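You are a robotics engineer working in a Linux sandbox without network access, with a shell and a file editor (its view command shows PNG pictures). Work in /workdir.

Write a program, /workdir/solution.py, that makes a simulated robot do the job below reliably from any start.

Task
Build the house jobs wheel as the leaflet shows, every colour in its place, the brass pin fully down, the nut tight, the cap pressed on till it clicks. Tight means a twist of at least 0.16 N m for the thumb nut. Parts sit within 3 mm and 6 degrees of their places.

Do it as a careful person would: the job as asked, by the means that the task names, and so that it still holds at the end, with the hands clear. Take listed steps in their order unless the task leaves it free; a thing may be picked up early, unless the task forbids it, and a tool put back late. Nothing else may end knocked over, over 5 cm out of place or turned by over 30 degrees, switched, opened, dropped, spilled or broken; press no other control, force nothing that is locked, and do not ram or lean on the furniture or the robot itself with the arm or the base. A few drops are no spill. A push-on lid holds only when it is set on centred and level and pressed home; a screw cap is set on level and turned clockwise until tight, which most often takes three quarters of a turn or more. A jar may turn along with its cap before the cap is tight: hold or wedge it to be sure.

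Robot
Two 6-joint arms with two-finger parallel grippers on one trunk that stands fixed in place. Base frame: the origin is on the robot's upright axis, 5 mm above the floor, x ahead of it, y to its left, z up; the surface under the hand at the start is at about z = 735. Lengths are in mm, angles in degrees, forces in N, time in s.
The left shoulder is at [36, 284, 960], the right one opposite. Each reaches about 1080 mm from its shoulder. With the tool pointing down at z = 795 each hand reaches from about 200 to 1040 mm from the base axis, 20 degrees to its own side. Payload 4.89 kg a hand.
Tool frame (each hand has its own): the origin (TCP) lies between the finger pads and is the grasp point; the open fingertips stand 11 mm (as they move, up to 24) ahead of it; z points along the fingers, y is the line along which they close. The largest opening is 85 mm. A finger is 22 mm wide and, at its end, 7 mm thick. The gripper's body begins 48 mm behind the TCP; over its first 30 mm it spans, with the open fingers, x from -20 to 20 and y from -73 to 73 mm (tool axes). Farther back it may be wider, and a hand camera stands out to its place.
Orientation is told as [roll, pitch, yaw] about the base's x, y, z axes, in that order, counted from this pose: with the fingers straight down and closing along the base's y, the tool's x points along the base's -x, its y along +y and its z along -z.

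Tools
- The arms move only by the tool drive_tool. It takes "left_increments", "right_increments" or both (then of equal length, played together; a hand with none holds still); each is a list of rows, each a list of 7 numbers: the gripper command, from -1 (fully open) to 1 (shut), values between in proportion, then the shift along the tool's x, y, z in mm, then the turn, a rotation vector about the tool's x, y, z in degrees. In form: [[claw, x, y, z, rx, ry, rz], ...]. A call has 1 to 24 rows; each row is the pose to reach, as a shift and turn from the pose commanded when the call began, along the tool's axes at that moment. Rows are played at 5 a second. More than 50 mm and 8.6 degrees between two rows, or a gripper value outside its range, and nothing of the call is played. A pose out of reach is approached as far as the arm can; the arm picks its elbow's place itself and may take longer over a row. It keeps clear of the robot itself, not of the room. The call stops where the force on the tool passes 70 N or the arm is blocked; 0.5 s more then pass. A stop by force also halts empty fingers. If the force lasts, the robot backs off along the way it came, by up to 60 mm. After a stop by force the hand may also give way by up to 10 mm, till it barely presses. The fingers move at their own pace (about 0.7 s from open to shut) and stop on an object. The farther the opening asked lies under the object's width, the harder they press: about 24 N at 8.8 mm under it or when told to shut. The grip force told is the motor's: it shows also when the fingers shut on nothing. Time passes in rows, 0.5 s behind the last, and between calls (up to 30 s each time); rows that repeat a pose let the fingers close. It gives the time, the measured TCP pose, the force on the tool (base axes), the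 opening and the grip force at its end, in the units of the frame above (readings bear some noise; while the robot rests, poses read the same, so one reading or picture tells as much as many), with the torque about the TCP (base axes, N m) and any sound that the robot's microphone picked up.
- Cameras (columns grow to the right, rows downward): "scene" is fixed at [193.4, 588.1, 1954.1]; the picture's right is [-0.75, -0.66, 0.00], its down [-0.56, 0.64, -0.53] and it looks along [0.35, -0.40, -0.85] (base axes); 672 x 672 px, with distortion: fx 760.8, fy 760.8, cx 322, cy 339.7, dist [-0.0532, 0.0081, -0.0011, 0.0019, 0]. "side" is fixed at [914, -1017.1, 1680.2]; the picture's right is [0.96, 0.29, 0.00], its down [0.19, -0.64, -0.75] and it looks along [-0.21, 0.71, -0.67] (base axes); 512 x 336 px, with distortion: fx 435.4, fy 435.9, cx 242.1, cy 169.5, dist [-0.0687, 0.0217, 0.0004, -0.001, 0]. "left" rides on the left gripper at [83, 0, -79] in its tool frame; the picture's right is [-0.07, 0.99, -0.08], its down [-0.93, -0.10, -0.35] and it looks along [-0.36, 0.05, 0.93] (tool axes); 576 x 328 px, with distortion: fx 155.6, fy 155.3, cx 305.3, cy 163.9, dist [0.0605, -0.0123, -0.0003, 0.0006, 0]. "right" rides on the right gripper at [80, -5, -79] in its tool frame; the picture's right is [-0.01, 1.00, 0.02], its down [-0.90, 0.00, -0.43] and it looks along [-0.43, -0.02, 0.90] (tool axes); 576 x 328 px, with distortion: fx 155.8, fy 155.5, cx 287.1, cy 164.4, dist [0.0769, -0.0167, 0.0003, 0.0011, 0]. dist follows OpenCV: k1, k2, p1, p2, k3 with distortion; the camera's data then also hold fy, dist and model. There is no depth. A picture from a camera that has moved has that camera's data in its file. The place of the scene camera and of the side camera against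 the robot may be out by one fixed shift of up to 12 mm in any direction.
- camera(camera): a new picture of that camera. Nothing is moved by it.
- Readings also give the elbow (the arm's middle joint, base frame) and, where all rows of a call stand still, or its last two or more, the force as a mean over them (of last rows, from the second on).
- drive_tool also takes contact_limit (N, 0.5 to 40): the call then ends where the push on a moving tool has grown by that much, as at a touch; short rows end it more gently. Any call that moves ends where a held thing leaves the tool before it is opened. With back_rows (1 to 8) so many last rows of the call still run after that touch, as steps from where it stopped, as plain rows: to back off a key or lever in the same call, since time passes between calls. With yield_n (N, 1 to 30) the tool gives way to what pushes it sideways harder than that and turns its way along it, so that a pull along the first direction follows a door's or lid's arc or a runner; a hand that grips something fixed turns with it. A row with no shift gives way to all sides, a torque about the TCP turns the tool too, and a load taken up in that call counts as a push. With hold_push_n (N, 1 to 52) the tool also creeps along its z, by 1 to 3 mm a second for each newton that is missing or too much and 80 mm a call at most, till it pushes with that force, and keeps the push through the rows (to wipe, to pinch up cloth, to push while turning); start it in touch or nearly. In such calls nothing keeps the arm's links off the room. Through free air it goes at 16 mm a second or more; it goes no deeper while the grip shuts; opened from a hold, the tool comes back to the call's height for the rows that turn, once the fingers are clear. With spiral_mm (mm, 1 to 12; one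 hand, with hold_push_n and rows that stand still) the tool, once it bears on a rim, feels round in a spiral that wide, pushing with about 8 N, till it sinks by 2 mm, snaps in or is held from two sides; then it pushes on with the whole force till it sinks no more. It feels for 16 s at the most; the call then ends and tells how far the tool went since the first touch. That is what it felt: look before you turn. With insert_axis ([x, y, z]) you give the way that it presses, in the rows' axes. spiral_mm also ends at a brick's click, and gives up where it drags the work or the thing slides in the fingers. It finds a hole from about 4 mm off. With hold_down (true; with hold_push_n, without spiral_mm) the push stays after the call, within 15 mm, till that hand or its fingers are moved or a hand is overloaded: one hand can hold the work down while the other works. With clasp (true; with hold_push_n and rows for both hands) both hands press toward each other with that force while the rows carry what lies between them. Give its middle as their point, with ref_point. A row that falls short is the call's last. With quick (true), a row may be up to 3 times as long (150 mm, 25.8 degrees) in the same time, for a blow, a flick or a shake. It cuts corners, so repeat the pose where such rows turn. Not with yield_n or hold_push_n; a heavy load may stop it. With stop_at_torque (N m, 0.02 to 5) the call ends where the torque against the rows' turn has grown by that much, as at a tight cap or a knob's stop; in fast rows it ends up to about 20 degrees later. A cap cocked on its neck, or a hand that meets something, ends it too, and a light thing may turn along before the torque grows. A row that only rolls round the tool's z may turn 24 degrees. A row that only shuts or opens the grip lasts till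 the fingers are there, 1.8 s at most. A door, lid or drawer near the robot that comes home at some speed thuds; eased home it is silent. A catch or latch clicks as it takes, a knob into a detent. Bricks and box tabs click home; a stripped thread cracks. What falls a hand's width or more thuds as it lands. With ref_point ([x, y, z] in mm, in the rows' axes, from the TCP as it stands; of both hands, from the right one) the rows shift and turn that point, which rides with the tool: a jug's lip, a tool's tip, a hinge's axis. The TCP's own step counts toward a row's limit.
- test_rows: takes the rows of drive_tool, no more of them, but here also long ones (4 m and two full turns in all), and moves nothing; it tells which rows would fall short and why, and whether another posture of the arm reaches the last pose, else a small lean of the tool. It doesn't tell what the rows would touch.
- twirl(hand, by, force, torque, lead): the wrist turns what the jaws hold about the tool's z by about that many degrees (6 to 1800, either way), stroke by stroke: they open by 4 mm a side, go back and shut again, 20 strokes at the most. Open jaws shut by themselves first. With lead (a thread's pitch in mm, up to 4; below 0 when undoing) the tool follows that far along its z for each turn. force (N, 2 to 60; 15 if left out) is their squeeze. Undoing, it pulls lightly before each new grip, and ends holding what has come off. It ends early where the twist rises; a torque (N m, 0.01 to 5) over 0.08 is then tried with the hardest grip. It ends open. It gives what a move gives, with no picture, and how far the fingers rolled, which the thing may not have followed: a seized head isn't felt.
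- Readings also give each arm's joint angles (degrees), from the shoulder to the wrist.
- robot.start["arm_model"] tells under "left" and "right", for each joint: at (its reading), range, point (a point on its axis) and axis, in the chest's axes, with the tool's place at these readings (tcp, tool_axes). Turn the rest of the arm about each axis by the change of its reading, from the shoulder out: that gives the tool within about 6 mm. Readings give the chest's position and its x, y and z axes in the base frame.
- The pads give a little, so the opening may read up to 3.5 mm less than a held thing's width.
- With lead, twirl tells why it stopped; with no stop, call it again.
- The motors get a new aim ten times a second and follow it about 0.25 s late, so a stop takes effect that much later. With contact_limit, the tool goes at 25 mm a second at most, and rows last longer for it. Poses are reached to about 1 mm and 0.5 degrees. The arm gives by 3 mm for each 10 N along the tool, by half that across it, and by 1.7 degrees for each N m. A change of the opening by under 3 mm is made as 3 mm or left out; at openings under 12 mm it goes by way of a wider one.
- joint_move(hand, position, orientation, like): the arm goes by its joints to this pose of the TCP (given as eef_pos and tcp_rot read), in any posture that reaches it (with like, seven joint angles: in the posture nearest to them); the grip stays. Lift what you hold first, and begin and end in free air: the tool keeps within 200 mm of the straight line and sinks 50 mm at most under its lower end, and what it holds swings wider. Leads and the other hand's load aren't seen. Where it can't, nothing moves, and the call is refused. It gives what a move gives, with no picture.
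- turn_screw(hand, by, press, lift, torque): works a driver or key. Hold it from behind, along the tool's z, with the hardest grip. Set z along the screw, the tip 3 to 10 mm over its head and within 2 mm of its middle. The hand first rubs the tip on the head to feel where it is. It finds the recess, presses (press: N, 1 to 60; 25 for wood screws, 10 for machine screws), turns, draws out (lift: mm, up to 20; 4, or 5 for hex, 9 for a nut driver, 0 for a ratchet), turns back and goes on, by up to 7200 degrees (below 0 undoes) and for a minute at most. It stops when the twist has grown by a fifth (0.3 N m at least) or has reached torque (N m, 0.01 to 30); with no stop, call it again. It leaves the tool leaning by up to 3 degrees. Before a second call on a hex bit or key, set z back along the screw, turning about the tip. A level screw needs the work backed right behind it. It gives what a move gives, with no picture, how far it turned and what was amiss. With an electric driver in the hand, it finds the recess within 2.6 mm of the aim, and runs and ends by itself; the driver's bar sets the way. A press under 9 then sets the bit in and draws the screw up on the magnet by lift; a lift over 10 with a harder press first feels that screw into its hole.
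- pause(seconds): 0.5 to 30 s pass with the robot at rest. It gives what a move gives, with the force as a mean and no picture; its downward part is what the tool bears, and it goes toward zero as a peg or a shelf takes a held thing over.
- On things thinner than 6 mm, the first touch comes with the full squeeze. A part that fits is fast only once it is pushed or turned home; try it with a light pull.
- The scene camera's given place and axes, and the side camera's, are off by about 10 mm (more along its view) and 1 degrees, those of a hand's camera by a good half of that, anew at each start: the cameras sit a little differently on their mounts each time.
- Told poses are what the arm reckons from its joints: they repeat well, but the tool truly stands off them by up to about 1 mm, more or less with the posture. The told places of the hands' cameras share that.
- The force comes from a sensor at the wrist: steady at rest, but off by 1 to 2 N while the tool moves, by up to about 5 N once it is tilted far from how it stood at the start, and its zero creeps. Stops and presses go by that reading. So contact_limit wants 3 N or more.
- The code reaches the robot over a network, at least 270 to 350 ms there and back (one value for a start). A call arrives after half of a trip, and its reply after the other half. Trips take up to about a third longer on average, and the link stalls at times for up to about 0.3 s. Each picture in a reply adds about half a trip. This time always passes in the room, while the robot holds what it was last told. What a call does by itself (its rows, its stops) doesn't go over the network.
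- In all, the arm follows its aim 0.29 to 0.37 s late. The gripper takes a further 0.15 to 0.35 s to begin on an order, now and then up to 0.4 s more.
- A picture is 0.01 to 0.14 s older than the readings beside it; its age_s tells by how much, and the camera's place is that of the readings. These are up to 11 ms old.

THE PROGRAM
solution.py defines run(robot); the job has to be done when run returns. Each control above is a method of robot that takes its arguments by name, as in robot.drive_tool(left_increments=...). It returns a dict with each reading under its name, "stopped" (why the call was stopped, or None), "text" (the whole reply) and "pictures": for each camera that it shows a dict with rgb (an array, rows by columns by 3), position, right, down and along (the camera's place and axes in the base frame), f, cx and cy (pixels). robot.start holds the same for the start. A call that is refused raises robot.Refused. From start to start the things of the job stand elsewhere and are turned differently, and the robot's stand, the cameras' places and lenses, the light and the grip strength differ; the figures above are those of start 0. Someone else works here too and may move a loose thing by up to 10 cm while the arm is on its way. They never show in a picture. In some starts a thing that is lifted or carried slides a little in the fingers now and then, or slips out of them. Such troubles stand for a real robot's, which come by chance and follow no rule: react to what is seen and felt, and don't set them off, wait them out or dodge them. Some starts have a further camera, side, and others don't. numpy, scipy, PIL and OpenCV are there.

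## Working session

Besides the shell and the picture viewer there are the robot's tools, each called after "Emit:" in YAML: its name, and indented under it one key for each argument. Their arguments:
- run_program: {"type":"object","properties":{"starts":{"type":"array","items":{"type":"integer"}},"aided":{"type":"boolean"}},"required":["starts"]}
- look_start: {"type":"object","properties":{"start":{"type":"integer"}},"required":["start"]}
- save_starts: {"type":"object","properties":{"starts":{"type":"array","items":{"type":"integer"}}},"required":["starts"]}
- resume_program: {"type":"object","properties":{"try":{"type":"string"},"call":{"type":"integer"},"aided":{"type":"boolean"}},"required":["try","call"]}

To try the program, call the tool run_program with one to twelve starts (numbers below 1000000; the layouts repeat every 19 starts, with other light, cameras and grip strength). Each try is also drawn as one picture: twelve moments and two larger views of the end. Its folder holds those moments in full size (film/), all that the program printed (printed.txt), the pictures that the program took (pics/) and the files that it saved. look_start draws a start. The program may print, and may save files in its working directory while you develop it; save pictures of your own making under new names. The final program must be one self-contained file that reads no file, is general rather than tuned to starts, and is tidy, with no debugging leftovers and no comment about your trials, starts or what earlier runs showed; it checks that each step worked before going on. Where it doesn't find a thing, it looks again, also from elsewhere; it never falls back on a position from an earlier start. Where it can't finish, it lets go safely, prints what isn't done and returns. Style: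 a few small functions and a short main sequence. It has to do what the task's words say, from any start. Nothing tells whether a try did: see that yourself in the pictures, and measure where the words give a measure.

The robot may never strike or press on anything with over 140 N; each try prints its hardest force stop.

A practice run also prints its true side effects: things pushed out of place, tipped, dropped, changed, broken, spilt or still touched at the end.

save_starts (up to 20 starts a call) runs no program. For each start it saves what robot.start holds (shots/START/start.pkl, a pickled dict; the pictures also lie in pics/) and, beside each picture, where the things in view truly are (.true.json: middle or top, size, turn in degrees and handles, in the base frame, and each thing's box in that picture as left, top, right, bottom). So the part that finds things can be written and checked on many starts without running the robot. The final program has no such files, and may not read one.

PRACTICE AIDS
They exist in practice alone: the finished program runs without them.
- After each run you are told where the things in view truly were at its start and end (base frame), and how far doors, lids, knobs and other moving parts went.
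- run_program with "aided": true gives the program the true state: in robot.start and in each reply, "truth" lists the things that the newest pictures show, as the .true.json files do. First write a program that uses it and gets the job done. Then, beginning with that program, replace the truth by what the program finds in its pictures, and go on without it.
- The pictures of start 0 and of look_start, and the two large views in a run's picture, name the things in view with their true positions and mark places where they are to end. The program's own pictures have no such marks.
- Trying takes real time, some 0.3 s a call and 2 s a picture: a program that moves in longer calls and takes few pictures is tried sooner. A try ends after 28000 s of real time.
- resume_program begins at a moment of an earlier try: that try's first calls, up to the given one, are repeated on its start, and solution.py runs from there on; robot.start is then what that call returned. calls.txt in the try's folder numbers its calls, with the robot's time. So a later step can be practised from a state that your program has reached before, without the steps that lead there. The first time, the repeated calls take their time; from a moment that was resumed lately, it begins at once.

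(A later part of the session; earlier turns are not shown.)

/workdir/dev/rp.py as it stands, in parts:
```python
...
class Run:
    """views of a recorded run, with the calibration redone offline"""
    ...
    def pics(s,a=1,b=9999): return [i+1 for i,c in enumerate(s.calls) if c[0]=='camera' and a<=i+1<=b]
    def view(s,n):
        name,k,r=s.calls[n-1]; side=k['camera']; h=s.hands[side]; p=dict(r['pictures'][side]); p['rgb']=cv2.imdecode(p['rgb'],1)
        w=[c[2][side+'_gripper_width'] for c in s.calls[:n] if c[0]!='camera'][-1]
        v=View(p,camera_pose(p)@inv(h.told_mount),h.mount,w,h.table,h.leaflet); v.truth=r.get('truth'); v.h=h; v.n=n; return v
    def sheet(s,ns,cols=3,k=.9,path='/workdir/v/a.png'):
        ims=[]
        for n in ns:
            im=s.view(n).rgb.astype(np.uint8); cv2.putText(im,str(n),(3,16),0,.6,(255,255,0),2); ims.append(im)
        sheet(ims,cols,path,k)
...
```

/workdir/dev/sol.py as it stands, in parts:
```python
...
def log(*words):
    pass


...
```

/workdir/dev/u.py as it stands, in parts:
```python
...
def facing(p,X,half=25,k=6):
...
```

Emit:
run_program:
  starts: [1,3,5,6,7,8,11,15]
  aided: true

```text
start 1: the program ran to its end; ended at 909 s after 419 calls; force stops 0; side effects: none; picture: runs/013_start1/film.png
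truly, at the start (base frame, mm): jobs board middle [672.0, 25.0, 778.0], turned 79.0 degrees; alarms plate middle [948.0, 396.0, 745.0], turned 66.0 degrees; bins plate middle [845.0, 274.0, 745.0], turned -82.0 degrees; hob plate middle [533.0, 273.0, 745.0], turned -173.0 degrees; dishes plate middle [745.0, 341.0, 745.0], turned -94.0 degrees; spacer middle [917.0, -254.0, 745.0], turned 147.0 degrees; rota wheel middle [786.0, -226.0, 752.0], turned -65.0 degrees; washer middle [593.0, -422.0, 743.0], turned -163.0 degrees; room peg middle [1018.0, -299.0, 758.0], turned -178.0 degrees; room peg middle [906.0, -363.0, 758.0], turned 99.0 degrees; room peg middle [519.0, -352.0, 758.0], turned -174.0 degrees; room peg middle [727.0, -409.0, 758.0], turned 62.0 degrees; stop pin middle [527.0, -206.0, 760.0], turned -43.0 degrees; thumb nut middle [784.0, -433.0, 748.0], turned -110.0 degrees; end cap middle [788.0, -342.0, 748.0], turned -145.0 degrees; peg holder middle [624.0, -269.0, 750.0], turned -97.0 degrees
truly, at the end (base frame, mm): jobs board middle [669.0, 18.0, 778.0], turned 80.0 degrees; alarms plate middle [593.0, 32.0, 759.0], turned 79.0 degrees; bins plate middle [700.0, 107.0, 759.0], turned -11.0 degrees; hob plate middle [776.0, -2.0, 759.0], turned -101.0 degrees; dishes plate middle [668.0, -76.0, 759.0], turned 169.0 degrees; spacer middle [684.0, 14.0, 759.0], turned -178.0 degrees; rota wheel middle [684.0, 14.0, 775.0], turned -10.0 degrees; washer middle [684.0, 14.0, 789.0], turned -173.0 degrees; room peg middle [628.0, 24.0, 777.0], turned -142.0 degrees; room peg middle [692.0, 72.0, 781.0], turned -126.0 degrees; room peg middle [741.0, 5.0, 777.0], turned -154.0 degrees; room peg middle [675.0, -41.0, 777.0], turned 109.0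 degrees; stop pin middle [663.0, 44.0, 766.0], turned -101.0 degrees; thumb nut middle [684.0, 15.0, 799.0], turned 37.0 degrees; end cap middle [684.0, 15.0, 816.0], turned -130.0 degrees; peg holder middle [624.0, -269.0, 750.0], turned -97.0 degrees
real 1296 clock 908.4 troubles 1 drops 1 spirals 7 snap 0

start 3: the program ran to its end; ended at 798 s after 387 calls; force stops 0; side effects: none; picture: runs/013_start3/film.png
truly, at the start (base frame, mm): jobs board middle [690.0, 123.0, 767.0], turned -74.0 degrees; alarms plate middle [835.0, 411.0, 735.0], turned -97.0 degrees; bins plate middle [632.0, 398.0, 735.0], turned 77.0 degrees; hob plate middle [743.0, 392.0, 735.0], turned 93.0 degrees; dishes plate middle [481.0, 497.0, 735.0], turned -178.0 degrees; spacer middle [514.0, -135.0, 735.0], turned -180.0 degrees; rota wheel middle [790.0, -108.0, 741.0], turned -78.0 degrees; washer middle [911.0, -335.0, 733.0], turned 25.0 degrees; room peg middle [783.0, -270.0, 747.0], turned 171.0 degrees; room peg middle [552.0, -340.0, 747.0], turned 45.0 degrees; room peg middle [662.0, -67.0, 747.0], turned -106.0 degrees; room peg middle [835.0, -275.0, 747.0], turned -66.0 degrees; stop pin middle [949.0, -161.0, 749.0], turned 3.0 degrees; thumb nut middle [668.0, -380.0, 737.0], turned -15.0 degrees; end cap middle [1034.0, -201.0, 738.0], turned 43.0 degrees; peg holder middle [619.0, -211.0, 739.0], turned -82.0 degrees
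truly, at the end (base frame, mm): jobs board middle [691.0, 123.0, 767.0], turned -74.0 degrees; alarms plate middle [764.0, 143.0, 748.0], turned -74.0 degrees; bins plate middle [701.0, 31.0, 748.0], turned -165.0 degrees; hob plate middle [589.0, 94.0, 748.0], turned 105.0 degrees; dishes plate middle [652.0, 205.0, 748.0], turned 16.0 degrees; spacer middle [677.0, 119.0, 748.0], turned -150.0 degrees; rota wheel middle [677.0, 119.0, 764.0], turned -75.0 degrees; washer middle [677.0, 119.0, 777.0], turned 51.0 degrees; room peg middle [730.0, 134.0, 766.0], turned -161.0 degrees; room peg middle [705.0, 75.0, 770.0], turned 139.0 degrees; room peg middle [623.0, 104.0, 766.0], turned -92.0 degrees; room peg middle [663.0, 172.0, 766.0], turned -6.0 degrees; stop pin middle [707.0, 101.0, 755.0], turned 6.0 degrees; thumb nut middle [677.0, 119.0, 787.0], turned -50.0 degrees; end cap middle [677.0, 119.0, 804.0], turned 73.0 degrees; peg holder middle [619.0, -211.0, 739.0], turned -82.0 degrees
real 1060 clock 797.4 troubles 0 drops 0 spirals 0 snap 1

start 5: the program ran to its end; ended at 820 s after 370 calls; force stops 0; side effects: none; picture: runs/013_start5/film.png
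truly, at the start (base frame, mm): jobs board middle [655.0, 72.0, 772.0], turned -95.0 degrees; alarms plate middle [881.0, 325.0, 737.0], turned 6.0 degrees; bins plate middle [425.0, 413.0, 737.0], turned 53.0 degrees; hob plate middle [608.0, 355.0, 737.0], turned -86.0 degrees; dishes plate middle [693.0, 332.0, 737.0], turned -101.0 degrees; spacer middle [437.0, -363.0, 737.0], turned -22.0 degrees; rota wheel middle [739.0, -193.0, 744.0], turned -81.0 degrees; washer middle [690.0, -411.0, 735.0], turned 50.0 degrees; room peg middle [412.0, -184.0, 750.0], turned -46.0 degrees; room peg middle [726.0, -361.0, 750.0], turned -30.0 degrees; room peg middle [501.0, -296.0, 750.0], turned -102.0 degrees; room peg middle [608.0, -181.0, 750.0], turned 170.0 degrees; stop pin middle [530.0, -225.0, 752.0], turned -91.0 degrees; thumb nut middle [658.0, -309.0, 740.0], turned 75.0 degrees; end cap middle [935.0, -218.0, 740.0], turned 28.0 degrees; peg holder middle [562.0, -235.0, 742.0], turned -91.0 degrees
truly, at the end (base frame, mm): jobs board middle [656.0, 72.0, 772.0], turned -94.0 degrees; alarms plate middle [738.0, 67.0, 752.0], turned -94.0 degrees; bins plate middle [633.0, -24.0, 752.0], turned 176.0 degrees; hob plate middle [542.0, 81.0, 752.0], turned 86.0 degrees; dishes plate middle [647.0, 171.0, 752.0], turned -4.0 degrees; spacer middle [640.0, 73.0, 752.0], turned 18.0 degrees; rota wheel middle [640.0, 73.0, 768.0], turned -94.0 degrees; washer middle [690.0, -411.0, 735.0], turned 50.0 degrees; room peg middle [412.0, -184.0, 750.0], turned -46.0 degrees; room peg middle [726.0, -361.0, 750.0], turned -30.0 degrees; room peg middle [501.0, -296.0, 750.0], turned -102.0 degrees; room peg middle [608.0, -181.0, 750.0], turned 170.0 degrees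; stop pin middle [530.0, -225.0, 752.0], turned -91.0 degrees; thumb nut middle [658.0, -309.0, 740.0], turned 75.0 degrees; end cap middle [935.0, -218.0, 740.0], turned 28.0 degrees; peg holder middle [562.0, -235.0, 742.0], turned -91.0 degrees
Not done: pin, washer, nut, cap, blue peg, green peg, yellow peg, red peg (the pin was not found).
real 807 clock 819.9 troubles 4 drops 1 spirals 2 snap 0

start 6: the program ran to its end; ended at 866 s after 409 calls; force stops 0; side effects: none; picture: runs/013_start6/film.png
truly, at the start (base frame, mm): jobs board middle [657.0, -5.0, 773.0], turned -103.0 degrees; alarms plate middle [906.0, 279.0, 743.0], turned 135.0 degrees; bins plate middle [456.0, 271.0, 743.0], turned -73.0 degrees; hob plate middle [707.0, 281.0, 743.0], turned 103.0 degrees; dishes plate middle [547.0, 290.0, 743.0], turned 115.0 degrees; spacer middle [366.0, -208.0, 743.0], turned -41.0 degrees; rota wheel middle [754.0, -312.0, 749.0], turned 178.0 degrees; washer middle [462.0, -335.0, 741.0], turned 173.0 degrees; room peg middle [510.0, -217.0, 754.0], turned 144.0 degrees; room peg middle [654.0, -455.0, 754.0], turned -176.0 degrees; room peg middle [907.0, -318.0, 754.0], turned -174.0 degrees; room peg middle [449.0, 123.0, 754.0], turned 32.0 degrees; stop pin middle [614.0, -198.0, 756.0], turned 92.0 degrees; thumb nut middle [894.0, -429.0, 745.0], turned 101.0 degrees; end cap middle [414.0, -275.0, 745.0], turned 27.0 degrees; peg holder middle [599.0, -355.0, 747.0], turned -109.0 degrees
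truly, at the end (base frame, mm): jobs board middle [656.0, -7.0, 773.0], turned -103.0 degrees; alarms plate middle [727.0, -23.0, 756.0], turned -103.0 degrees; bins plate middle [623.0, -88.0, 756.0], turned 167.0 degrees; hob plate middle [558.0, 16.0, 756.0], turned 78.0 degrees; dishes plate middle [662.0, 81.0, 756.0], turned -13.0 degrees; spacer middle [642.0, -3.0, 756.0], turned -22.0 degrees; rota wheel middle [643.0, -3.0, 770.0], turned 167.0 degrees; washer middle [643.0, -3.0, 783.0], turned -157.0 degrees; room peg middle [702.0, -13.0, 777.0], turned 148.0 degrees; room peg middle [631.0, -54.0, 772.0], turned -131.0 degrees; room peg middle [592.0, 9.0, 772.0], turned -142.0 degrees; room peg middle [655.0, 48.0, 772.0], turned 18.0 degrees; stop pin middle [660.0, -32.0, 762.0], turned 32.0 degrees; thumb nut middle [642.0, -4.0, 792.0], turned 106.0 degrees; end cap middle [642.0, -4.0, 807.0], turned 55.0 degrees; peg holder middle [599.0, -355.0, 747.0], turned -109.0 degrees
real 1165 clock 865.9 troubles 1 drops 1 spirals 3 snap 1

start 7: the program ran to its end; ended at 815 s after 393 calls; force stops 0; side effects: none; picture: runs/013_start7/film.png
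truly, at the start (base frame, mm): jobs board middle [657.0, -115.0, 780.0], turned -95.0 degrees; dishes plate middle [810.0, 200.0, 745.0], turned 77.0 degrees; bins plate middle [479.0, 142.0, 745.0], turned -109.0 degrees; hob plate middle [592.0, 176.0, 745.0], turned 79.0 degrees; alarms plate middle [703.0, 129.0, 745.0], turned -101.0 degrees; spacer middle [929.0, -450.0, 745.0], turned -146.0 degrees; rota wheel middle [709.0, -361.0, 752.0], turned -88.0 degrees; washer middle [302.0, -208.0, 743.0], turned 123.0 degrees; room peg middle [420.0, -190.0, 758.0], turned -86.0 degrees; room peg middle [582.0, -387.0, 758.0], turned 77.0 degrees; room peg middle [485.0, -448.0, 758.0], turned -75.0 degrees; room peg middle [332.0, -353.0, 758.0], turned -105.0 degrees; stop pin middle [590.0, -624.0, 760.0], turned 134.0 degrees; thumb nut middle [370.0, -461.0, 748.0], turned -102.0 degrees; end cap middle [726.0, -514.0, 748.0], turned 43.0 degrees; peg holder middle [546.0, -406.0, 750.0], turned -81.0 degrees
truly, at the end (base frame, mm): jobs board middle [658.0, -115.0, 780.0], turned -95.0 degrees; dishes plate middle [740.0, -123.0, 760.0], turned -95.0 degrees; bins plate middle [633.0, -212.0, 760.0], turned 175.0 degrees; hob plate middle [544.0, -104.0, 760.0], turned 85.0 degrees; alarms plate middle [651.0, -16.0, 760.0], turned -5.0 degrees; rota wheel middle [642.0, -114.0, 776.0], turned -98.0 degrees; washer middle [642.0, -114.0, 791.0], turned 119.0 degrees; room peg middle [702.0, -122.0, 779.0], turned -96.0 degrees; room peg middle [634.0, -173.0, 779.0], turned 98.0 degrees; room peg middle [583.0, -105.0, 779.0], turned -39.0 degrees; room peg middle [651.0, -55.0, 779.0], turned -51.0 degrees; stop pin middle [666.0, -144.0, 767.0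], turned 129.0 degrees; thumb nut middle [642.0, -114.0, 802.0], turned -176.0 degrees; end cap middle [642.0, -114.0, 818.0], turned 73.0 degrees; peg holder middle [546.0, -406.0, 750.0], turned -81.0 degrees
real 1079 clock 815.2 troubles 1 drops 0 spirals 1 snap 1

start 8: the program ran to its end; ended at 123 s after 68 calls; force stops 0; side effects: none; picture: runs/013_start8/film.png
truly, at the start (base frame, mm): jobs board middle [807.0, 54.0, 779.0], turned -90.0 degrees; alarms plate middle [992.0, 337.0, 747.0], turned -91.0 degrees; bins plate middle [899.0, 279.0, 747.0], turned -76.0 degrees; hob plate middle [742.0, 349.0, 747.0], turned -66.0 degrees; dishes plate middle [588.0, 300.0, 747.0], turned 22.0 degrees; spacer middle [1033.0, -382.0, 747.0], turned -100.0 degrees; rota wheel middle [878.0, -231.0, 753.0], turned -83.0 degrees; washer middle [858.0, -434.0, 745.0], turned -50.0 degrees; room peg middle [714.0, -395.0, 759.0], turned -143.0 degrees; room peg middle [656.0, -357.0, 759.0], turned 23.0 degrees; room peg middle [795.0, -127.0, 759.0], turned -90.0 degrees; room peg middle [586.0, 112.0, 759.0], turned -50.0 degrees; stop pin middle [939.0, -377.0, 761.0], turned 176.0 degrees; thumb nut middle [817.0, -348.0, 750.0], turned 113.0 degrees; end cap middle [788.0, -457.0, 750.0], turned -143.0 degrees; peg holder middle [714.0, -241.0, 752.0], turned -90.0 degrees
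truly, at the end (base frame, mm): jobs board middle [807.0, 54.0, 779.0], turned -90.0 degrees; alarms plate middle [992.0, 337.0, 747.0], turned -91.0 degrees; bins plate middle [899.0, 279.0, 747.0], turned -76.0 degrees; hob plate middle [742.0, 349.0, 747.0], turned -66.0 degrees; dishes plate middle [588.0, 300.0, 747.0], turned 22.0 degrees; spacer middle [1033.0, -382.0, 747.0], turned -100.0 degrees; rota wheel middle [878.0, -231.0, 753.0], turned -83.0 degrees; washer middle [858.0, -434.0, 745.0], turned -50.0 degrees; room peg middle [714.0, -395.0, 759.0], turned -143.0 degrees; room peg middle [656.0, -357.0, 759.0], turned 23.0 degrees; room peg middle [795.0, -127.0, 759.0], turned -90.0 degrees; room peg middle [586.0, 112.0, 759.0], turned -50.0 degrees; stop pin middle [939.0, -377.0, 761.0], turned 176.0 degrees; thumb nut middle [817.0, -348.0, 750.0], turned 113.0 degrees; end cap middle [788.0, -457.0, 750.0], turned -143.0 degrees
Not done: teal plate, black plate, orange plate, purple plate, spacer, wheel, pin, washer, nut, cap, blue peg, green peg, yellow peg, red peg (a part lies out of reach).
real 108 clock 122.5 troubles 0 drops 0 spirals 0 snap 0

start 11: the program ran to its end; ended at 773 s after 378 calls; force stops 0; side effects: none; picture: runs/013_start11/film.png
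truly, at the start (base frame, mm): jobs board middle [690.0, 27.0, 782.0], turned -107.0 degrees; alarms plate middle [865.0, 273.0, 747.0], turned -90.0 degrees; bins plate middle [757.0, 307.0, 747.0], turned 89.0 degrees; hob plate middle [508.0, 297.0, 747.0], turned 124.0 degrees; dishes plate middle [665.0, 298.0, 747.0], turned 83.0 degrees; spacer middle [916.0, -356.0, 747.0], turned -141.0 degrees; rota wheel middle [741.0, -271.0, 754.0], turned -57.0 degrees; washer middle [660.0, -423.0, 745.0], turned -178.0 degrees; room peg middle [792.0, -391.0, 760.0], turned -145.0 degrees; room peg middle [486.0, -150.0, 760.0], turned 159.0 degrees; room peg middle [495.0, -292.0, 760.0], turned 48.0 degrees; room peg middle [617.0, -157.0, 760.0], turned 71.0 degrees; stop pin middle [668.0, -427.0, 768.0], turned -145.0 degrees; thumb nut middle [504.0, -456.0, 750.0], turned -139.0 degrees; end cap middle [946.0, -303.0, 750.0], turned 52.0 degrees; peg holder middle [588.0, -328.0, 766.0], turned -96.0 degrees
truly, at the end (base frame, mm): jobs board middle [689.0, 28.0, 782.0], turned -106.0 degrees; alarms plate middle [768.0, 6.0, 762.0], turned -105.0 degrees; bins plate middle [757.0, 307.0, 747.0], turned 89.0 degrees; hob plate middle [507.0, 287.0, 747.0], turned 58.0 degrees; dishes plate middle [699.0, 127.0, 762.0], turned -16.0 degrees; spacer middle [916.0, -356.0, 747.0], turned -141.0 degrees; rota wheel middle [741.0, -271.0, 754.0], turned -57.0 degrees; washer middle [660.0, -423.0, 745.0], turned -178.0 degrees; room peg middle [792.0, -391.0, 760.0], turned -145.0 degrees; room peg middle [486.0, -150.0, 760.0], turned 159.0 degrees; room peg middle [495.0, -292.0, 760.0], turned 48.0 degrees; room peg middle [617.0, -157.0, 760.0], turned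 71.0 degrees; stop pin middle [668.0, -427.0, 768.0], turned -145.0 degrees; thumb nut middle [504.0, -456.0, 750.0], turned -139.0 degrees; end cap middle [946.0, -303.0, 750.0], turned 52.0 degrees; peg holder middle [588.0, -328.0, 766.0], turned -96.0 degrees
While setting a part down: stopped in row 7 (left hand): the held thing left the tool; the commanded pose is now the measured one
Not done: black plate, orange plate, spacer, wheel, pin, washer, nut, cap, blue peg, green peg, yellow peg, red peg (the orange plate could not be fitted).
real 720 clock 773.3 troubles 9 drops 3 spirals 4 snap 0

start 15: the program ran to its end; ended at 885 s after 446 calls; force stops 0; side effects: none; picture: runs/013_start15/film.png
truly, at the start (base frame, mm): jobs board middle [561.0, -2.0, 777.0], turned -87.0 degrees; alarms plate middle [474.0, 236.0, 743.0], turned -166.0 degrees; bins plate middle [781.0, 212.0, 743.0], turned 94.0 degrees; hob plate middle [668.0, 239.0, 743.0], turned 69.0 degrees; dishes plate middle [923.0, 316.0, 743.0], turned 106.0 degrees; spacer middle [760.0, -524.0, 743.0], turned 145.0 degrees; rota wheel middle [765.0, -320.0, 750.0], turned -72.0 degrees; washer middle [952.0, -364.0, 741.0], turned -41.0 degrees; room peg middle [770.0, -455.0, 756.0], turned -1.0 degrees; room peg middle [493.0, -341.0, 756.0], turned 0.0 degrees; room peg middle [835.0, -22.0, 756.0], turned -74.0 degrees; room peg middle [624.0, -204.0, 749.0], turned 142.0 degrees; stop pin middle [505.0, -297.0, 758.0], turned 139.0 degrees; thumb nut middle [887.0, -492.0, 745.0], turned -45.0 degrees; end cap middle [757.0, -107.0, 746.0], turned 95.0 degrees; peg holder middle [587.0, -347.0, 748.0], turned -79.0 degrees
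truly, at the end (base frame, mm): jobs board middle [562.0, -1.0, 777.0], turned -87.0 degrees; alarms plate middle [642.0, 3.0, 757.0], turned -87.0 degrees; bins plate middle [551.0, -98.0, 757.0], turned -177.0 degrees; hob plate middle [450.0, -6.0, 757.0], turned 93.0 degrees; dishes plate middle [542.0, 94.0, 757.0], turned 3.0 degrees; spacer middle [546.0, -1.0, 757.0], turned -170.0 degrees; rota wheel middle [546.0, -1.0, 774.0], turned 4.0 degrees; washer middle [546.0, -2.0, 788.0], turned -81.0 degrees; room peg middle [605.0, 3.0, 776.0], turned 48.0 degrees; room peg middle [550.0, -59.0, 776.0], turned 48.0 degrees; room peg middle [488.0, -5.0, 776.0], turned -55.0 degrees; room peg middle [542.0, 57.0, 776.0], turned 79.0 degrees; stop pin middle [574.0, -27.0, 764.0], turned 108.0 degrees; thumb nut middle [546.0, -2.0, 798.0], turned 174.0 degrees; end cap middle [546.0, -2.0, 814.0], turned 105.0 degrees; peg holder middle [587.0, -347.0, 748.0], turned -79.0 degrees
real 1186 clock 884.8 troubles 2 drops 0 spirals 0 snap 1
```

```bash
cd /workdir/dev; cat > lg.sh <<'E'
# lg.sh run 'part regex' : log sections of these parts
awk -v p="$2" '/=====/{on=($0 ~ p)} on' /workdir/runs/$1/log.txt | sed 's/stopped in row/row/; s/  */ /g; s/\[ /[/g; s/ \]/]/g; s/it sank and bears again, or is held from two sides/SANK/' | cut -c1-190
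E
for s in 1 3 6 7 15; do echo "== $s"; grep -E "=====| sits | home " ../runs/013_start$s/log.txt | cut -c12- | sed 's/  */ /g; s/\[ /[/g; s/ \]/]/g' | tr '\n' ' ' | sed 's/===== /\n/g' | tail -10; echo; done
```

```text
== 1
wheel home [-0.05 0.38 -0.1] sits 0.96 [0.12 0.12 -0.12] 
pin home [0.36 0.28 -0.48] sits 0.56 [-1.14 0.28 0.] 
washer home [0.44 0.17 0.31] sits 0.88 [-1.1 -0.4 -0.] 
nut home [0.34 -0.04 -0.77] sits 0.66 [0.09 1.32 0.] 
cap home [1.17 0.12 -1.55] sits 0.69 [5.06 2.34 0.] 
blue peg home [0.38 1.27 -9.6] sits 0.88 [0.1 2.14 0.] 
red peg home [2.06 -0.79 -8.5] sits 0.75 [-1.06 -1.03 0.] 
yellow peg home [1.09 1.22 -8.7] sits 0.88 [-2.11 -0.33 -0.] 
green peg 
green peg home [-1.69 -0.12 -2.28] sits 0.89 [1.44 1.96 -0.] 
== 3
spacer home [0.11 -0.58 -0.04] sits 0.81 [-0.64 0.01 -0.] 
wheel home [0.6 -0.45 0.32] sits 0.99 [0.11 -0.18 0.12] 
pin home [0.66 0.06 -0.14] sits 0.56 [-1.34 1.68 0.] 
washer home [0.75 -0.3 0.03] sits 0.88 [0.87 -0.74 -0.] 
nut home [-0.17 -0.06 0.57] sits 0.84 [0.15 -0.56 -0.] 
cap home [-0.03 0.22 -1.58] sits 0.81 [-4.78 -1.88 0.] 
blue peg home [0.05 0.46 -8.67] sits 0.93 [-2.98 1.3 -0.] 
red peg home [2.02 1.75 -8.78] sits 0.88 [-3.19 1.28 -0.] 
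yellow peg home [0.11 0.92 -8.38] sits 1.00 [1.04 1.37 -0.] 
green peg home [2.07 3.49 -8.68] sits 0.42 [-4.37 8.02 0.] 
== 6
spacer home [0.38 0.59 0.25] sits 0.62 [-0.17 0.79 -0.] 
wheel home [0.44 0.03 0.06] sits 1.00 [-0.59 -0.67 -0.08] 
pin home [0.13 -1.13 1.51] sits 0.81 [-1.04 1.53 0.] 
washer home [0.11 0.01 0.74] sits 0.88 [0.51 0.55 -0.] 
nut home [-0.56 -0.15 -1.24] sits 0.66 [-0.39 0.95 -0.] 
cap home [-0.08 0.36 -1.34] sits 0.88 [-4.44 -4.44 0.] 
blue peg home [5.14 1.03 -8.74] sits 0.60 [8.3 5.5 -0.] 
red peg home [2.26 0.82 -8.04] sits 0.50 [-2.69 1.91 0.] 
yellow peg home [0.79 1.02 -8.74] sits 0.79 [-0.37 4.19 0.] 
green peg home [1.22 0.36 -8.64] sits 0.67 [-1.4 -0.98 0.] 
== 7
spacer home [0.01 -0.16 -0.25] sits 0.78 [0.46 -0.16 -0.] 
wheel home [-0.39 -0.42 -0.63] sits 1.00 [-0.05 -0.4 -0.21] 
pin home [-0.21 0.09 -0.15] sits 1.00 [-1.55 -1.37 -0.] 
washer home [-0.09 -0.45 -0.38] sits 0.88 [0.71 -0.06 0.] 
nut home [-0.28 -0.54 -0.59] sits 0.75 [-0.17 0.08 0.] 
cap home [-0.11 -0.2 -2.44] sits 0.62 [-4.78 -1.97 -0.] 
blue peg home [0.17 0.85 -9.33] sits 0.88 [-3.02 -1.11 0.] 
red peg home [2.9 -0.07 -9.23] sits 0.75 [-2.53 -0.39 -0.] 
yellow peg home [0.13 0.95 -9.53] sits 0.88 [0.56 -0.48 -0.] 
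green peg home [1.34 0.05 -9.83] sits 0.71 [0.84 -4.07 -0.] 
== 15
wheel home [0.26 0.32 0.45] sits 0.99 [0.25 -0.13 -0.21] 
pin home [0.18 0.03 -0.7] sits 0.62 [-1.29 1.92 -0.] 
washer home [0.12 0.33 0.34] sits 0.88 [1.17 -0.14 0.] 
nut home [-0.16 -0.1 0.7] sits 0.66 [-0.14 -1.27 -0.] 
cap home [0.28 0.62 -1.7] sits 0.56 [-1.73 -1.14 -0.] 
blue peg home [1.04 1.39 -8.95] sits 1.00 [-3.58 0.73 -0.] 
red peg 
red peg home [0.4 1.23 -8.29] sits 0.96 [-2.29 5.43 0.] 
yellow peg home [-0.68 1.39 -8.74] sits 0.92 [-0.27 5.27 0.] 
green peg home [1.29 0.49 -8.05] sits 0.83 [0.3 0.38 0.] 
```

```bash
cd /workdir/dev; sh lg.sh 013_start3 'green'; sh lg.sh 013_start6 'blue'; sh lg.sh 013_start1 'green|cap'
```

```text
 366 752 ===== green peg
 370 760 locate 0.00 1.00 1.64 1.83 1.00
 370 760 seek green peg 0.62 [552. -340. 729.04] 0.67 [552.81 -340.62 729.04] 1.00 0
 370 760 plan 1.27 0.19 (0.00 -0.00 45.00)
 372 764 locate 0.00 1.00 0.75 0.60 1.00
 372 764 truth-part [-0.71 0.75 1.12] [552.0, -340.0, 747.0] yaw 45.00 tilt 0
 377 774 board 1.00 [-0.02 -0.26 -0.01]
 377 774 wheel 0.75 [0.02 -0.7 -1.33]
 379 777 truth-held [-0.78 -0.34 1.06] [691.0, 64.0, 785.0] yaw 104.00 tilt 0
 381 781 > r contac=4 [691.7, 64.1, 795.9] F [0.1, -0.3, 1.6] Tz 0.01 w 19.10 row 5: CONTACT
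 382 784 > r hold_p=15 [692.3, 64.3, 794.4] F [-0.1, 0.0, 14.6] Tz 0.00 w 19.10 
 382 784 sink 1.40
 383 788 > r hold_p=45 [693.0, 67.7, 781.4] F [-5.6, 1.2, 44.7] Tz 0.26 w 18.70 
 383 788 home [2.07 3.49 -8.68]
 386 792 board 1.00 [0.07 0.05 -0.03]
 386 792 sits 0.42 [-4.37 8.02 0.]
 386 792 truth-part [12.79 9.51 1.35] [705.0, 75.0, 770.0] yaw 139.00 tilt 90
 331 703 ===== blue peg
 335 711 locate 0.00 1.00 -1.58 1.32 0.96
 335 711 seek blue peg 0.46 [510. -216. 737.8] 0.60 [509.2 -216.04 738.81] 1.00 0
 335 711 plan 0.38 0.18 (15.00 -0.00 15.00)
 337 714 locate 0.00 0.96 -1.91 0.75 1.00
 337 714 truth-part [1.06 -1.04 -0.66] [510.0, -217.0, 754.0] yaw 144.00 tilt 0
 342 724 board 0.97 [-0.24 0.07 0.01]
 342 724 wheel 0.93 [-0.69 -0.11 1.08]
 344 727 truth-held [1.34 -0.72 -0.26] [693.0, -16.0, 791.0] yaw 147.00 tilt 0
 346 731 > r contac=4 [691.5, -13.9, 803.5] F [-0.6, -0.9, 2.7] Tz 0.00 w 18.40 row 5: CONTACT
 347 734 > r hold_p=15 [692.3, -14.0, 802.0] F [-0.5, -0.7, 15.1] Tz 0.00 w 18.40 
 347 734 sink 2.10
 348 738 > r hold_p=45 [696.5, -13.5, 788.7] F [2.1, -2.5, 44.4] Tz 0.07 w 18.00 
 348 738 home [5.14 1.03 -8.74]
 351 743 board 0.98 [-0.31 0.12 -0.01]
 351 743 sits 0.60 [8.3 5.5 -0.]
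 351 743 truth-part [11.04 3.55 0.9] [702.0, -12.0, 777.0] yaw 148.00 tilt 45
 287 606 ===== cap
 291 614 locate 0.00 1.00 -0.97 9.82 1.00
 291 614 seek cap 0.80 [788.5 -341.5 739.97] 0.83 [786.77 -341.94 739.97] 1.00 0
 291 614 plan 0.51 0.13 (0.00 -0.00 -150.00)
 293 617 locate 0.00 1.00 -0.38 1.08 1.00
 293 617 truth-part [1.16 -0.08 0.43] [788.0, -342.0, 748.0] yaw -145.00 tilt 0
 298 628 board 1.00 [0.22 0.2 -0.]
 300 630 truth-held [1.56 0.79 0.13] [685.0, 21.0, 830.0] yaw -125.00 tilt 0
 302 634 sink 0.23
 303 637 > r hold_p=50 [685.1, 20.7, 830.3] F [-9.5, -6.4, 49.0] Tz 0.00 w 14.70 
 303 637 home [1.17 0.12 -1.55]
 306 642 board 1.00 [-0.13 -0.22 0.]
 306 642 sits 0.69 [5.06 2.34 0.]
 306 642 truth-part [1.41 -0.54 3.08] [685.0, 20.0, 816.0] yaw -129.00 tilt 0
 363 760 ===== green peg
 367 769 locate 0.00 1.00 -2.66 2.34 1.00
 367 769 seek green peg 0.56 [904. -362. 739.97] 0.73 [905.46 -362.72 739.97] 1.00 0
 367 769 plan 0.37 0.16 (0.00 -0.00 -135.00)
 369 773 locate 0.00 1.00 -2.30 2.41 1.00
 369 773 truth-part [0.78 -0.38 0.81] [906.0, -363.0, 758.0] yaw 99.00 tilt 0
 373 783 > r [709.9, -78.4, 881.9] F [0.3, 0.6, 0.1] Tz -0.02 w 0.00 row 14: the held thing left the tool
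 373 783 TROUBLE row 14 (right hand): the held thing left the tool; the commanded pose is now the measured one
 375 786 ===== green peg
 393 817 locate 0.00 0.71 1.43 5.30 0.75
 393 817 seek green peg 0.58 [714. -200. 739.97] 0.73 [715.09 -199.91 739.97] 0.71 1
 393 817 plan 57.72 1.82 (62.61 -25.00 135.00)
 395 823 locate 0.00 0.29 1.07 12.34 0.54
 395 823 truth-part [2.38 0.81 -1.03] [719.0, -195.0, 751.0] yaw 151.00 tilt 90
 400 834 board 1.00 [-0.5 0.39 0.01]
 400 834 wheel 0.72 [-0.51 0.22 0.98]
 402 839 truth-held [1.33 -2.33 -1.55] [695.0, 74.0, 795.0] yaw -128.00 tilt 13
 404 842 > r contac=4 [682.1, 89.8, 798.7] F [-0.5, 2.4, 8.3] Tz -0.07 w 19.50 row 5: CONTACT
 405 845 > r hold_p=15 [683.2, 90.0, 797.7] F [0.0, 2.5, 14.4] Tz -0.03 w 19.50 
 406 862 > r hold_p=15 spiral=3 [684.2, 91.1, 797.4] F [-0.2, 3.9, 13.6] Tz -0.03 w 19.50 went: [1.6, 1.2, -0.4]
 406 862 sink 4.61
 408 866 board 1.00 [-0.21 -0.12 -0.02]
 408 866 wheel 0.74 [-0.35 0.86 -2.12]
 410 871 truth-held [1.66 -2.76 -1.84] [697.0, 72.0, 795.0] yaw -131.00 tilt 12
 412 874 > r contac=4 [685.4, 89.6, 798.7] F [-0.1, 2.0, 8.4] Tz -0.06 w 19.50 row 5: CONTACT
 413 878 > r hold_p=15 [685.8, 89.7, 797.9] F [0.7, 2.3, 13.8] Tz -0.03 w 19.50 
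 414 892 > r hold_p=15 spiral=3 [683.7, 89.2, 789.7] F [-0.8, 2.1, 8.3] Tz -0.09 w 19.50 went: [-1.9, -0.6, -8.1] | row 2: SANK
 414 892 sink -3.09
 415 896 > r hold_p=45 [684.7, 89.5, 787.4] F [-6.7, -4.9, 45.7] Tz -0.50 w 19.50 
 415 896 home [-1.69 -0.12 -2.28]
 418 902 board 0.99 [-0.28 5.31 -0.65]
 418 902 sits 0.89 [1.44 1.96 -0.]
 418 902 truth-part [-1.88 1.35 0.5] [692.0, 72.0, 781.0] yaw -126.00 tilt 11
```

```bash
cd /workdir/dev; for p in spacer wheel pin washer nut cap yellow; do echo -n "$p: "; for s in 1 3 6 7 15; do sh lg.sh 013_start$s $p | tail -1 | sed 's/.*truth-part//; s/\].*tilt/] t/' | tr '\n' ' '; done; echo; done; python - <<'E'
from rp import *
from u import facing
ims=[]
for s,names in ((1,('cap','green peg','pin')),(3,('cap','yellow peg','pin')),(15,('cap','red peg','pin'))):
    r=Run('013_start%d'%s); name=None
    for l in r.log:
        if '=====' in l: name=l.split('===== ')[1]
        if name in names and 'truth-part' in l:
            v=r.view(int(l.split()[0])); x=[float(a) for a in re.findall(r'-?\d+\.?\d*',l)]
            ims.append(facing(v.lens,x[5:8],30,4))
print([t for t in v.truth if 'peg' in t['name'] or 'cap' in t['name']][:1])
sheet(ims,7)
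E
```

```text
spacer:  [0.39 -0.19 0.29] t 0  [0.29 -1.31 0.16] t 0  [2.23 1.05 -0.06] t 0  [-0.14 0.11 0.29] t 0  [1.04 0.99 0.08] t 0 
wheel:  [1.3 -0.34 0.58] t 0  [1.22 -0.39 0.94] t 0  [1.57 -0.38 -0.51] t 0  [-0.35 0.09 -0.38] t 0  [0.34 0.98 1.07] t 0 
pin:  [1.36 -0.18 0.7] t 0  [0.34 0.09 1.2] t 0  [3.14 0.11 -0.12] t 0  [-0.63 0.34 0.3] t 0  [1.24 0.53 0.36] t 0 
washer:  [1.52 -0.16 0.9] t 0  [-0.79 -1.14 0.92] t 0  [1.29 0.44 -0.09] t 0  [-0.14 -0.07 0.11] t 0  [1.27 0.04 1.13] t 0 
nut:  [1.32 -0.5 1.28] t 0  [-0.21 -0.88 1.51] t 0  [1.66 -1.14 0.05] t 0  [-0.08 -0.33 0.89] t 0  [0.03 0.55 1.32] t 0 
cap:  [1.41 -0.54 3.08] t 0  [-0.01 0.07 3.66] t 0  [1.44 0.01 1.06] t 0  [-0.58 0.1 0.77] t 0  [0.43 0.51 1.83] t 0 
yellow:  [1.31 0.88 -3.5] t 1  [0.32 0.03 -2.65] t 0  [1.39 -2.01 -4.1] t 1  [0.39 2.32 -3.83] t 1  [1.14 -2.96 -3.12] t 0 
[{'name': 'room peg', 'centre': [604.0, 3.0, 776.0], 'size': [21.0, 21.0, 35.0], 'yaw': 50.0, 'tilt': 1, 'foot_top_z': [758.0, 794.0]}]
```

View /workdir/v/a.png

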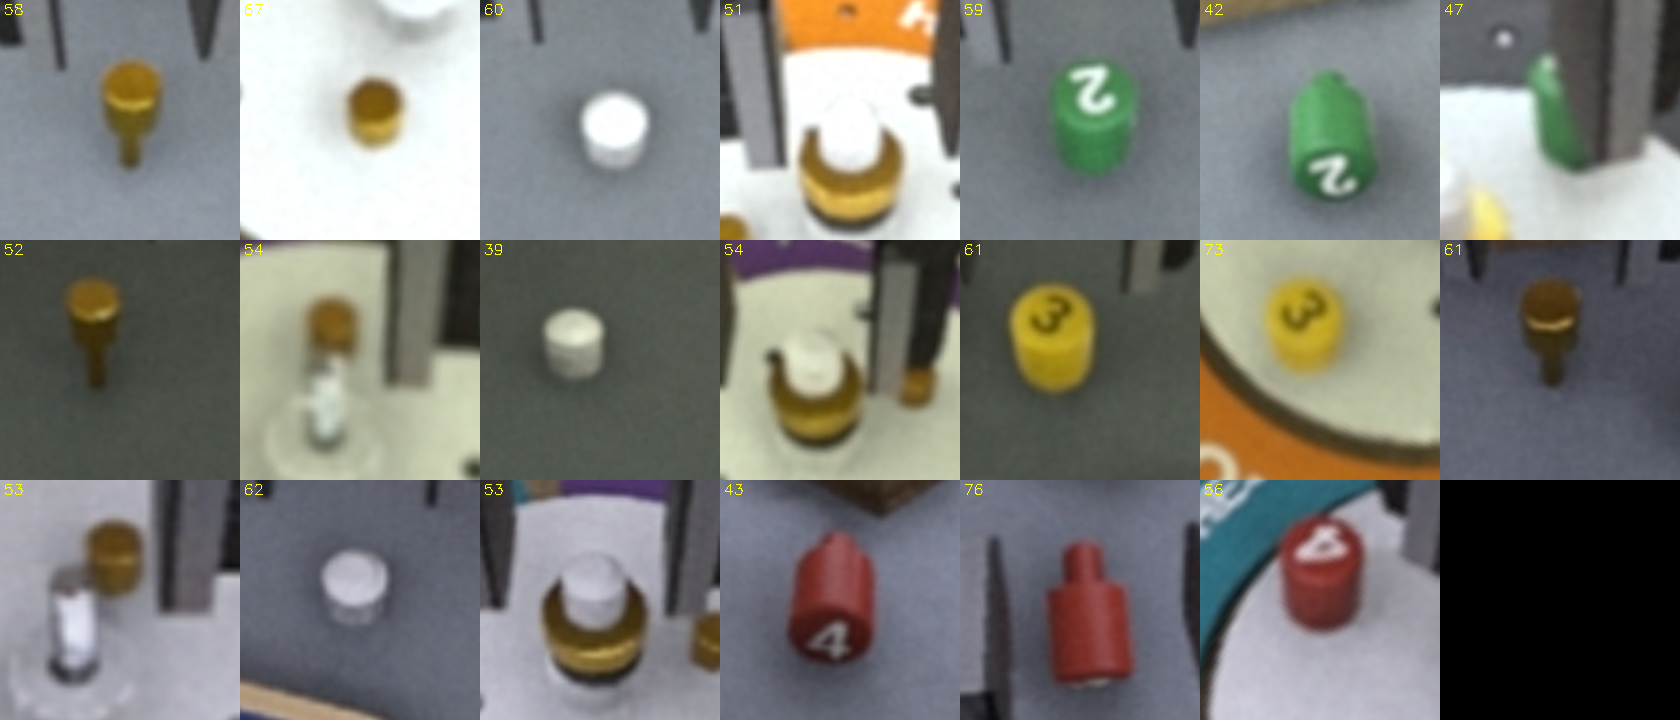

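```bash
cd /workdir/dev; for s in 3 6 7 15; do sh lg.sh 013_start$s cap | grep -E "held|>|home"; done; python - <<'E'
from rp import *
for s in (1,3,6,7,15):
    r=Run('013_start%d'%s); v=r.view(r.pics()[-1]); print(s,'%.3f'%v.h.scale,[(t['name'][-4:],t['size'],t['foot_top_z'],t['tilt']) for t in v.truth if t['name'] in('end cap','thumb nut','jobs board')])
E
sh lg.sh 013_start5 'pin' | grep -v locate | head -50
```

```text
 303 630 truth-held [-0.67 -1.03 0.45] [676.0, 118.0, 818.0] yaw 73.00 tilt 0
 306 637 > r hold_p=50 [669.9, 114.9, 819.5] F [-6.8, -4.5, 50.1] Tz -0.05 w 14.80 heard: snap
 306 637 home [-0.03 0.22 -1.58]
 307 640 > r [670.4, 115.1, 820.6] F [-1.5, 0.0, 0.2] Tz -0.01 w 26.60 heard: pop
 325 691 truth-held [1.66 -0.19 1.76] [642.0, -4.0, 824.0] yaw 55.00 tilt 0
 328 698 > r hold_p=50 [640.5, -3.8, 823.5] F [-9.7, -7.1, 51.2] Tz 0.05 w 13.70 heard: snap
 328 698 home [-0.08 0.36 -1.34]
 310 648 truth-held [0.1 0.52 0.69] [642.0, -114.0, 835.0] yaw 68.00 tilt 0
 313 655 > r hold_p=50 [642.4, -114.4, 833.1] F [-9.4, -5.6, 50.6] Tz -0.08 w 15.70 heard: snap
 313 655 home [-0.11 -0.2 -2.44]
 354 695 truth-held [0.61 -0.17 0.6] [546.0, -3.0, 830.0] yaw 112.00 tilt 0
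 357 702 > r hold_p=50 [545.9, -1.9, 829.5] F [-9.1, -5.7, 51.4] Tz -0.05 w 14.90 heard: snap
 357 702 home [0.28 0.62 -1.7]
1 1.013 [('oard', [274.0, 305.0, 76.0], [741.0, 816.0], 0), (' nut', [28.0, 28.0, 14.0], [792.0, 806.0], 0), (' cap', [15.0, 15.0, 15.0], [808.0, 824.0], 0)]
3 0.990 [('oard', [267.0, 296.0, 74.0], [730.0, 804.0], 0), (' nut', [28.0, 28.0, 14.0], [780.0, 794.0], 0), (' cap', [15.0, 15.0, 15.0], [796.0, 811.0], 0)]
6 0.932 [('oard', [254.0, 282.0, 70.0], [738.0, 808.0], 0), (' nut', [26.0, 26.0, 13.0], [786.0, 799.0], 0), (' cap', [14.0, 14.0, 14.0], [800.0, 814.0], 0)]
7 1.075 [('oard', [288.0, 320.0, 79.0], [740.0, 820.0], 0), (' nut', [30.0, 30.0, 15.0], [794.0, 809.0], 0), (' cap', [16.0, 16.0, 16.0], [810.0, 826.0], 0)]
15 1.032 [('oard', [281.0, 312.0, 78.0], [738.0, 816.0], 0), (' nut', [29.0, 29.0, 15.0], [791.0, 805.0], 0), (' cap', [16.0, 16.0, 16.0], [807.0, 822.0], 0)]
 261 554 ===== pin
 265 562 seek pin 0.69 [530.5 -224.5 731.56] 0.69 [530.33 -224.86 731.56] 0.56 0
 269 570 seek pin 0.47 [499. -296.5 731.56] 0.58 [497.3 -317.43 741.36] 0.62 0
 269 570 plan 29.93 3.84 (-104.90 35.00 60.00)
 271 576 TROUBLE the part has moved
 272 578 ===== pin
 276 592 seek pin 0.69 [530.5 -224.5 731.56] 0.70 [530.59 -224.76 731.56] 0.38 0
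 280 606 seek pin 0.47 [499. -296.5 731.56] 0.59 [503.26 -296.23 731.56] 0.44 0
 284 619 seek pin 0.39 [654. -308. 731.56] 0.53 [647.93 -309.45 731.56] 0.31 0
 318 682 seek pin 0.63 [530.5 -224.5 731.56] 0.71 [530.1 -224.78 741.89] 0.44 0
 322 697 seek pin 0.47 [497.5 -298. 731.56] 0.56 [503.21 -296.12 731.56] 0.50 0
 326 711 seek pin 0.39 [656. -306. 731.56] 0.51 [647.47 -306.74 731.56] 0.19 0
 360 777 seek pin 0.65 [530.5 -224.5 731.56] 0.70 [530.34 -224.52 731.56] 0.50 0
 364 793 seek pin 0.49 [499. -295. 731.56] 0.60 [503.03 -296.9 731.56] 0.50 0
 368 811 seek pin 0.40 [872.5 93.5 731.56] 0.41 [870.5 96.08 731.56] 0.53 0
```

```bash
cd /workdir/dev; head -8 ../runs/013_start11/log.txt | cut -c1-150; sh lg.sh 013_start11 'orange' | grep -v locate | head -36;  tail -4 ../runs/013_start8/log.txt
```

```text
  15    26 calibrated 0.56 0.95 [675.19  32.71 757.15] -16.58 1.0811 [  4.62  -7.86 -17.41  -0.4    0.6   -0.42]
  19    39 leaflet 0.52 [892.79  -1.37 745.52] -4.32 444.72 0.95
  19    39 drawing [0.31 0.54 0.81 0.07] 0.33 (purple teal orange black)
  19    39 drawing [0.51 0.69 0.7  0.32] 0.15 (blue red yellow green)
  48    87 calibrated 0.40 0.95 [675.32  32.13 756.76] -16.50 1.0628 [-0.25  4.71 15.87 -0.52  0.6  -0.19]
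  48    87 ===== purple plate
  66   120 locate 0.00 0.92 -1.36 0.52 0.95
  66   120 seek purple plate 0.58 [874.   276.   741.88] 0.64 [875.99 272.88 741.88] 0.92 0
 128 265 ===== orange plate
 132 272 seek orange plate 0.58 [498. 288. 741.88] 0.61 [498.92 291.47 741.88] 0.87 0
 132 272 plan 4.60 1.87 (-56.21 -0.00 180.00)
 134 276 truth-part [0.06 -0.54 0.33] [508.0, 297.0, 747.0] yaw 124.00 tilt 0
 139 288 board 0.90 [0.82 -15.57 0.02]
 140 291 > l [564.8, 45.4, 796.4] F [0.3, 0.4, 0.4] Tz 0.01 w 38.10 row 7: the held thing left the tool
 140 291 TROUBLE row 7 (left hand): the held thing left the tool; the commanded pose is now the measured one
 141 292 > l [564.8, 45.4, 796.5] F [0.7, 0.3, 0.7] Tz 0.02 w 0.00 row 2: the held thing left the tool
 142 294 ===== orange plate
 160 326 seek orange plate 0.59 [597.33 36.31 754.64] 0.57 [595.23 36.87 759.17] 0.85 0
 160 326 plan 5.34 2.66 (-104.17 -0.00 180.00)
 162 331 truth-part [-0.73 0.01 1.68] [605.0, 34.0, 766.0] yaw 76.00 tilt 8
 167 342 board 0.89 [0.11 -21.8 -0.01]
 169 344 in hand 0.45 [0.74 1.21 0.61] 49.60
 169 344 truth-held [-1.37 -0.11 2.74] [568.0, 20.0, 780.0] yaw 74.00 tilt 8
 171 348 > l contac=4 [558.9, 22.3, 787.0] F [0.6, 0.3, 1.0] Tz 0.00 w 49.60 row 5: CONTACT
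 172 351 > l hold_p=8 [559.2, 22.1, 786.9] F [-1.1, 1.4, 7.1] Tz -0.01 w 49.60 
 173 369 > l hold_p=10 spiral=3 [561.6, 20.8, 786.5] F [3.3, 2.7, 6.2] Tz 0.04 w 49.60 went: [2.5, -1.5, -0.4]
 173 369 sink 4.13
 175 371 board 0.82 [-0.12 -22.24 -0.]
 177 374 in hand 0.48 [0.77 1.08 0.66] 49.60
 177 374 truth-held [-0.95 -0.68 2.37] [562.0, -4.0, 780.0] yaw 75.00 tilt 8
 179 378 > l contac=4 [552.4, -1.6, 786.9] F [0.2, 0.3, 0.8] Tz 0.01 w 49.60 row 5: CONTACT
 180 381 > l hold_p=8 [552.6, -1.8, 786.7] F [0.5, 2.3, 6.6] Tz 0.03 w 49.60 
 181 398 > l hold_p=10 spiral=3 [549.9, -2.3, 786.8] F [2.4, -4.1, 8.9] Tz -0.11 w 49.60 went: [-2.6, -0.6, 0.2]
 181 398 sink 4.43
 181 398 TROUBLE the orange plate would not go on
 184 406 > l contac=4 [502.8, 294.3, 767.8] F [0.0, 0.6, 0.5] Tz 0.02 w 49.60 row 7: CONTACT
 185 408 ===== orange plate
 203 439 seek orange plate 0.61 [502. 296. 741.88] 0.61 [501.64 294.36 741.88] 0.92 0
 203 439 plan 5.96 2.50 (75.13 -0.00 180.00)
 205 444 truth-part [-0.17 0.49 0.33] [512.0, 292.0, 747.0] yaw 75.00 tilt 0
 210 456 board 0.73 [-0.05 -4.22 0.05]
 212 458 board 0.77 [0.18 -2.85 -0.03]
 214 460 board 0.71 [0.4 -4.23 -0.04]
 214 460 TROUBLE the board was lost from sight
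  48    84 ===== purple plate
  66   116 locate 0.00 0.73 -1.30 1.14 0.92
  66   116 seek purple plate 0.57 [1002.    336.    742.15] 0.62 [1001.96  335.52  742.15] 0.73 0
  66   116 plan inf inf None
```

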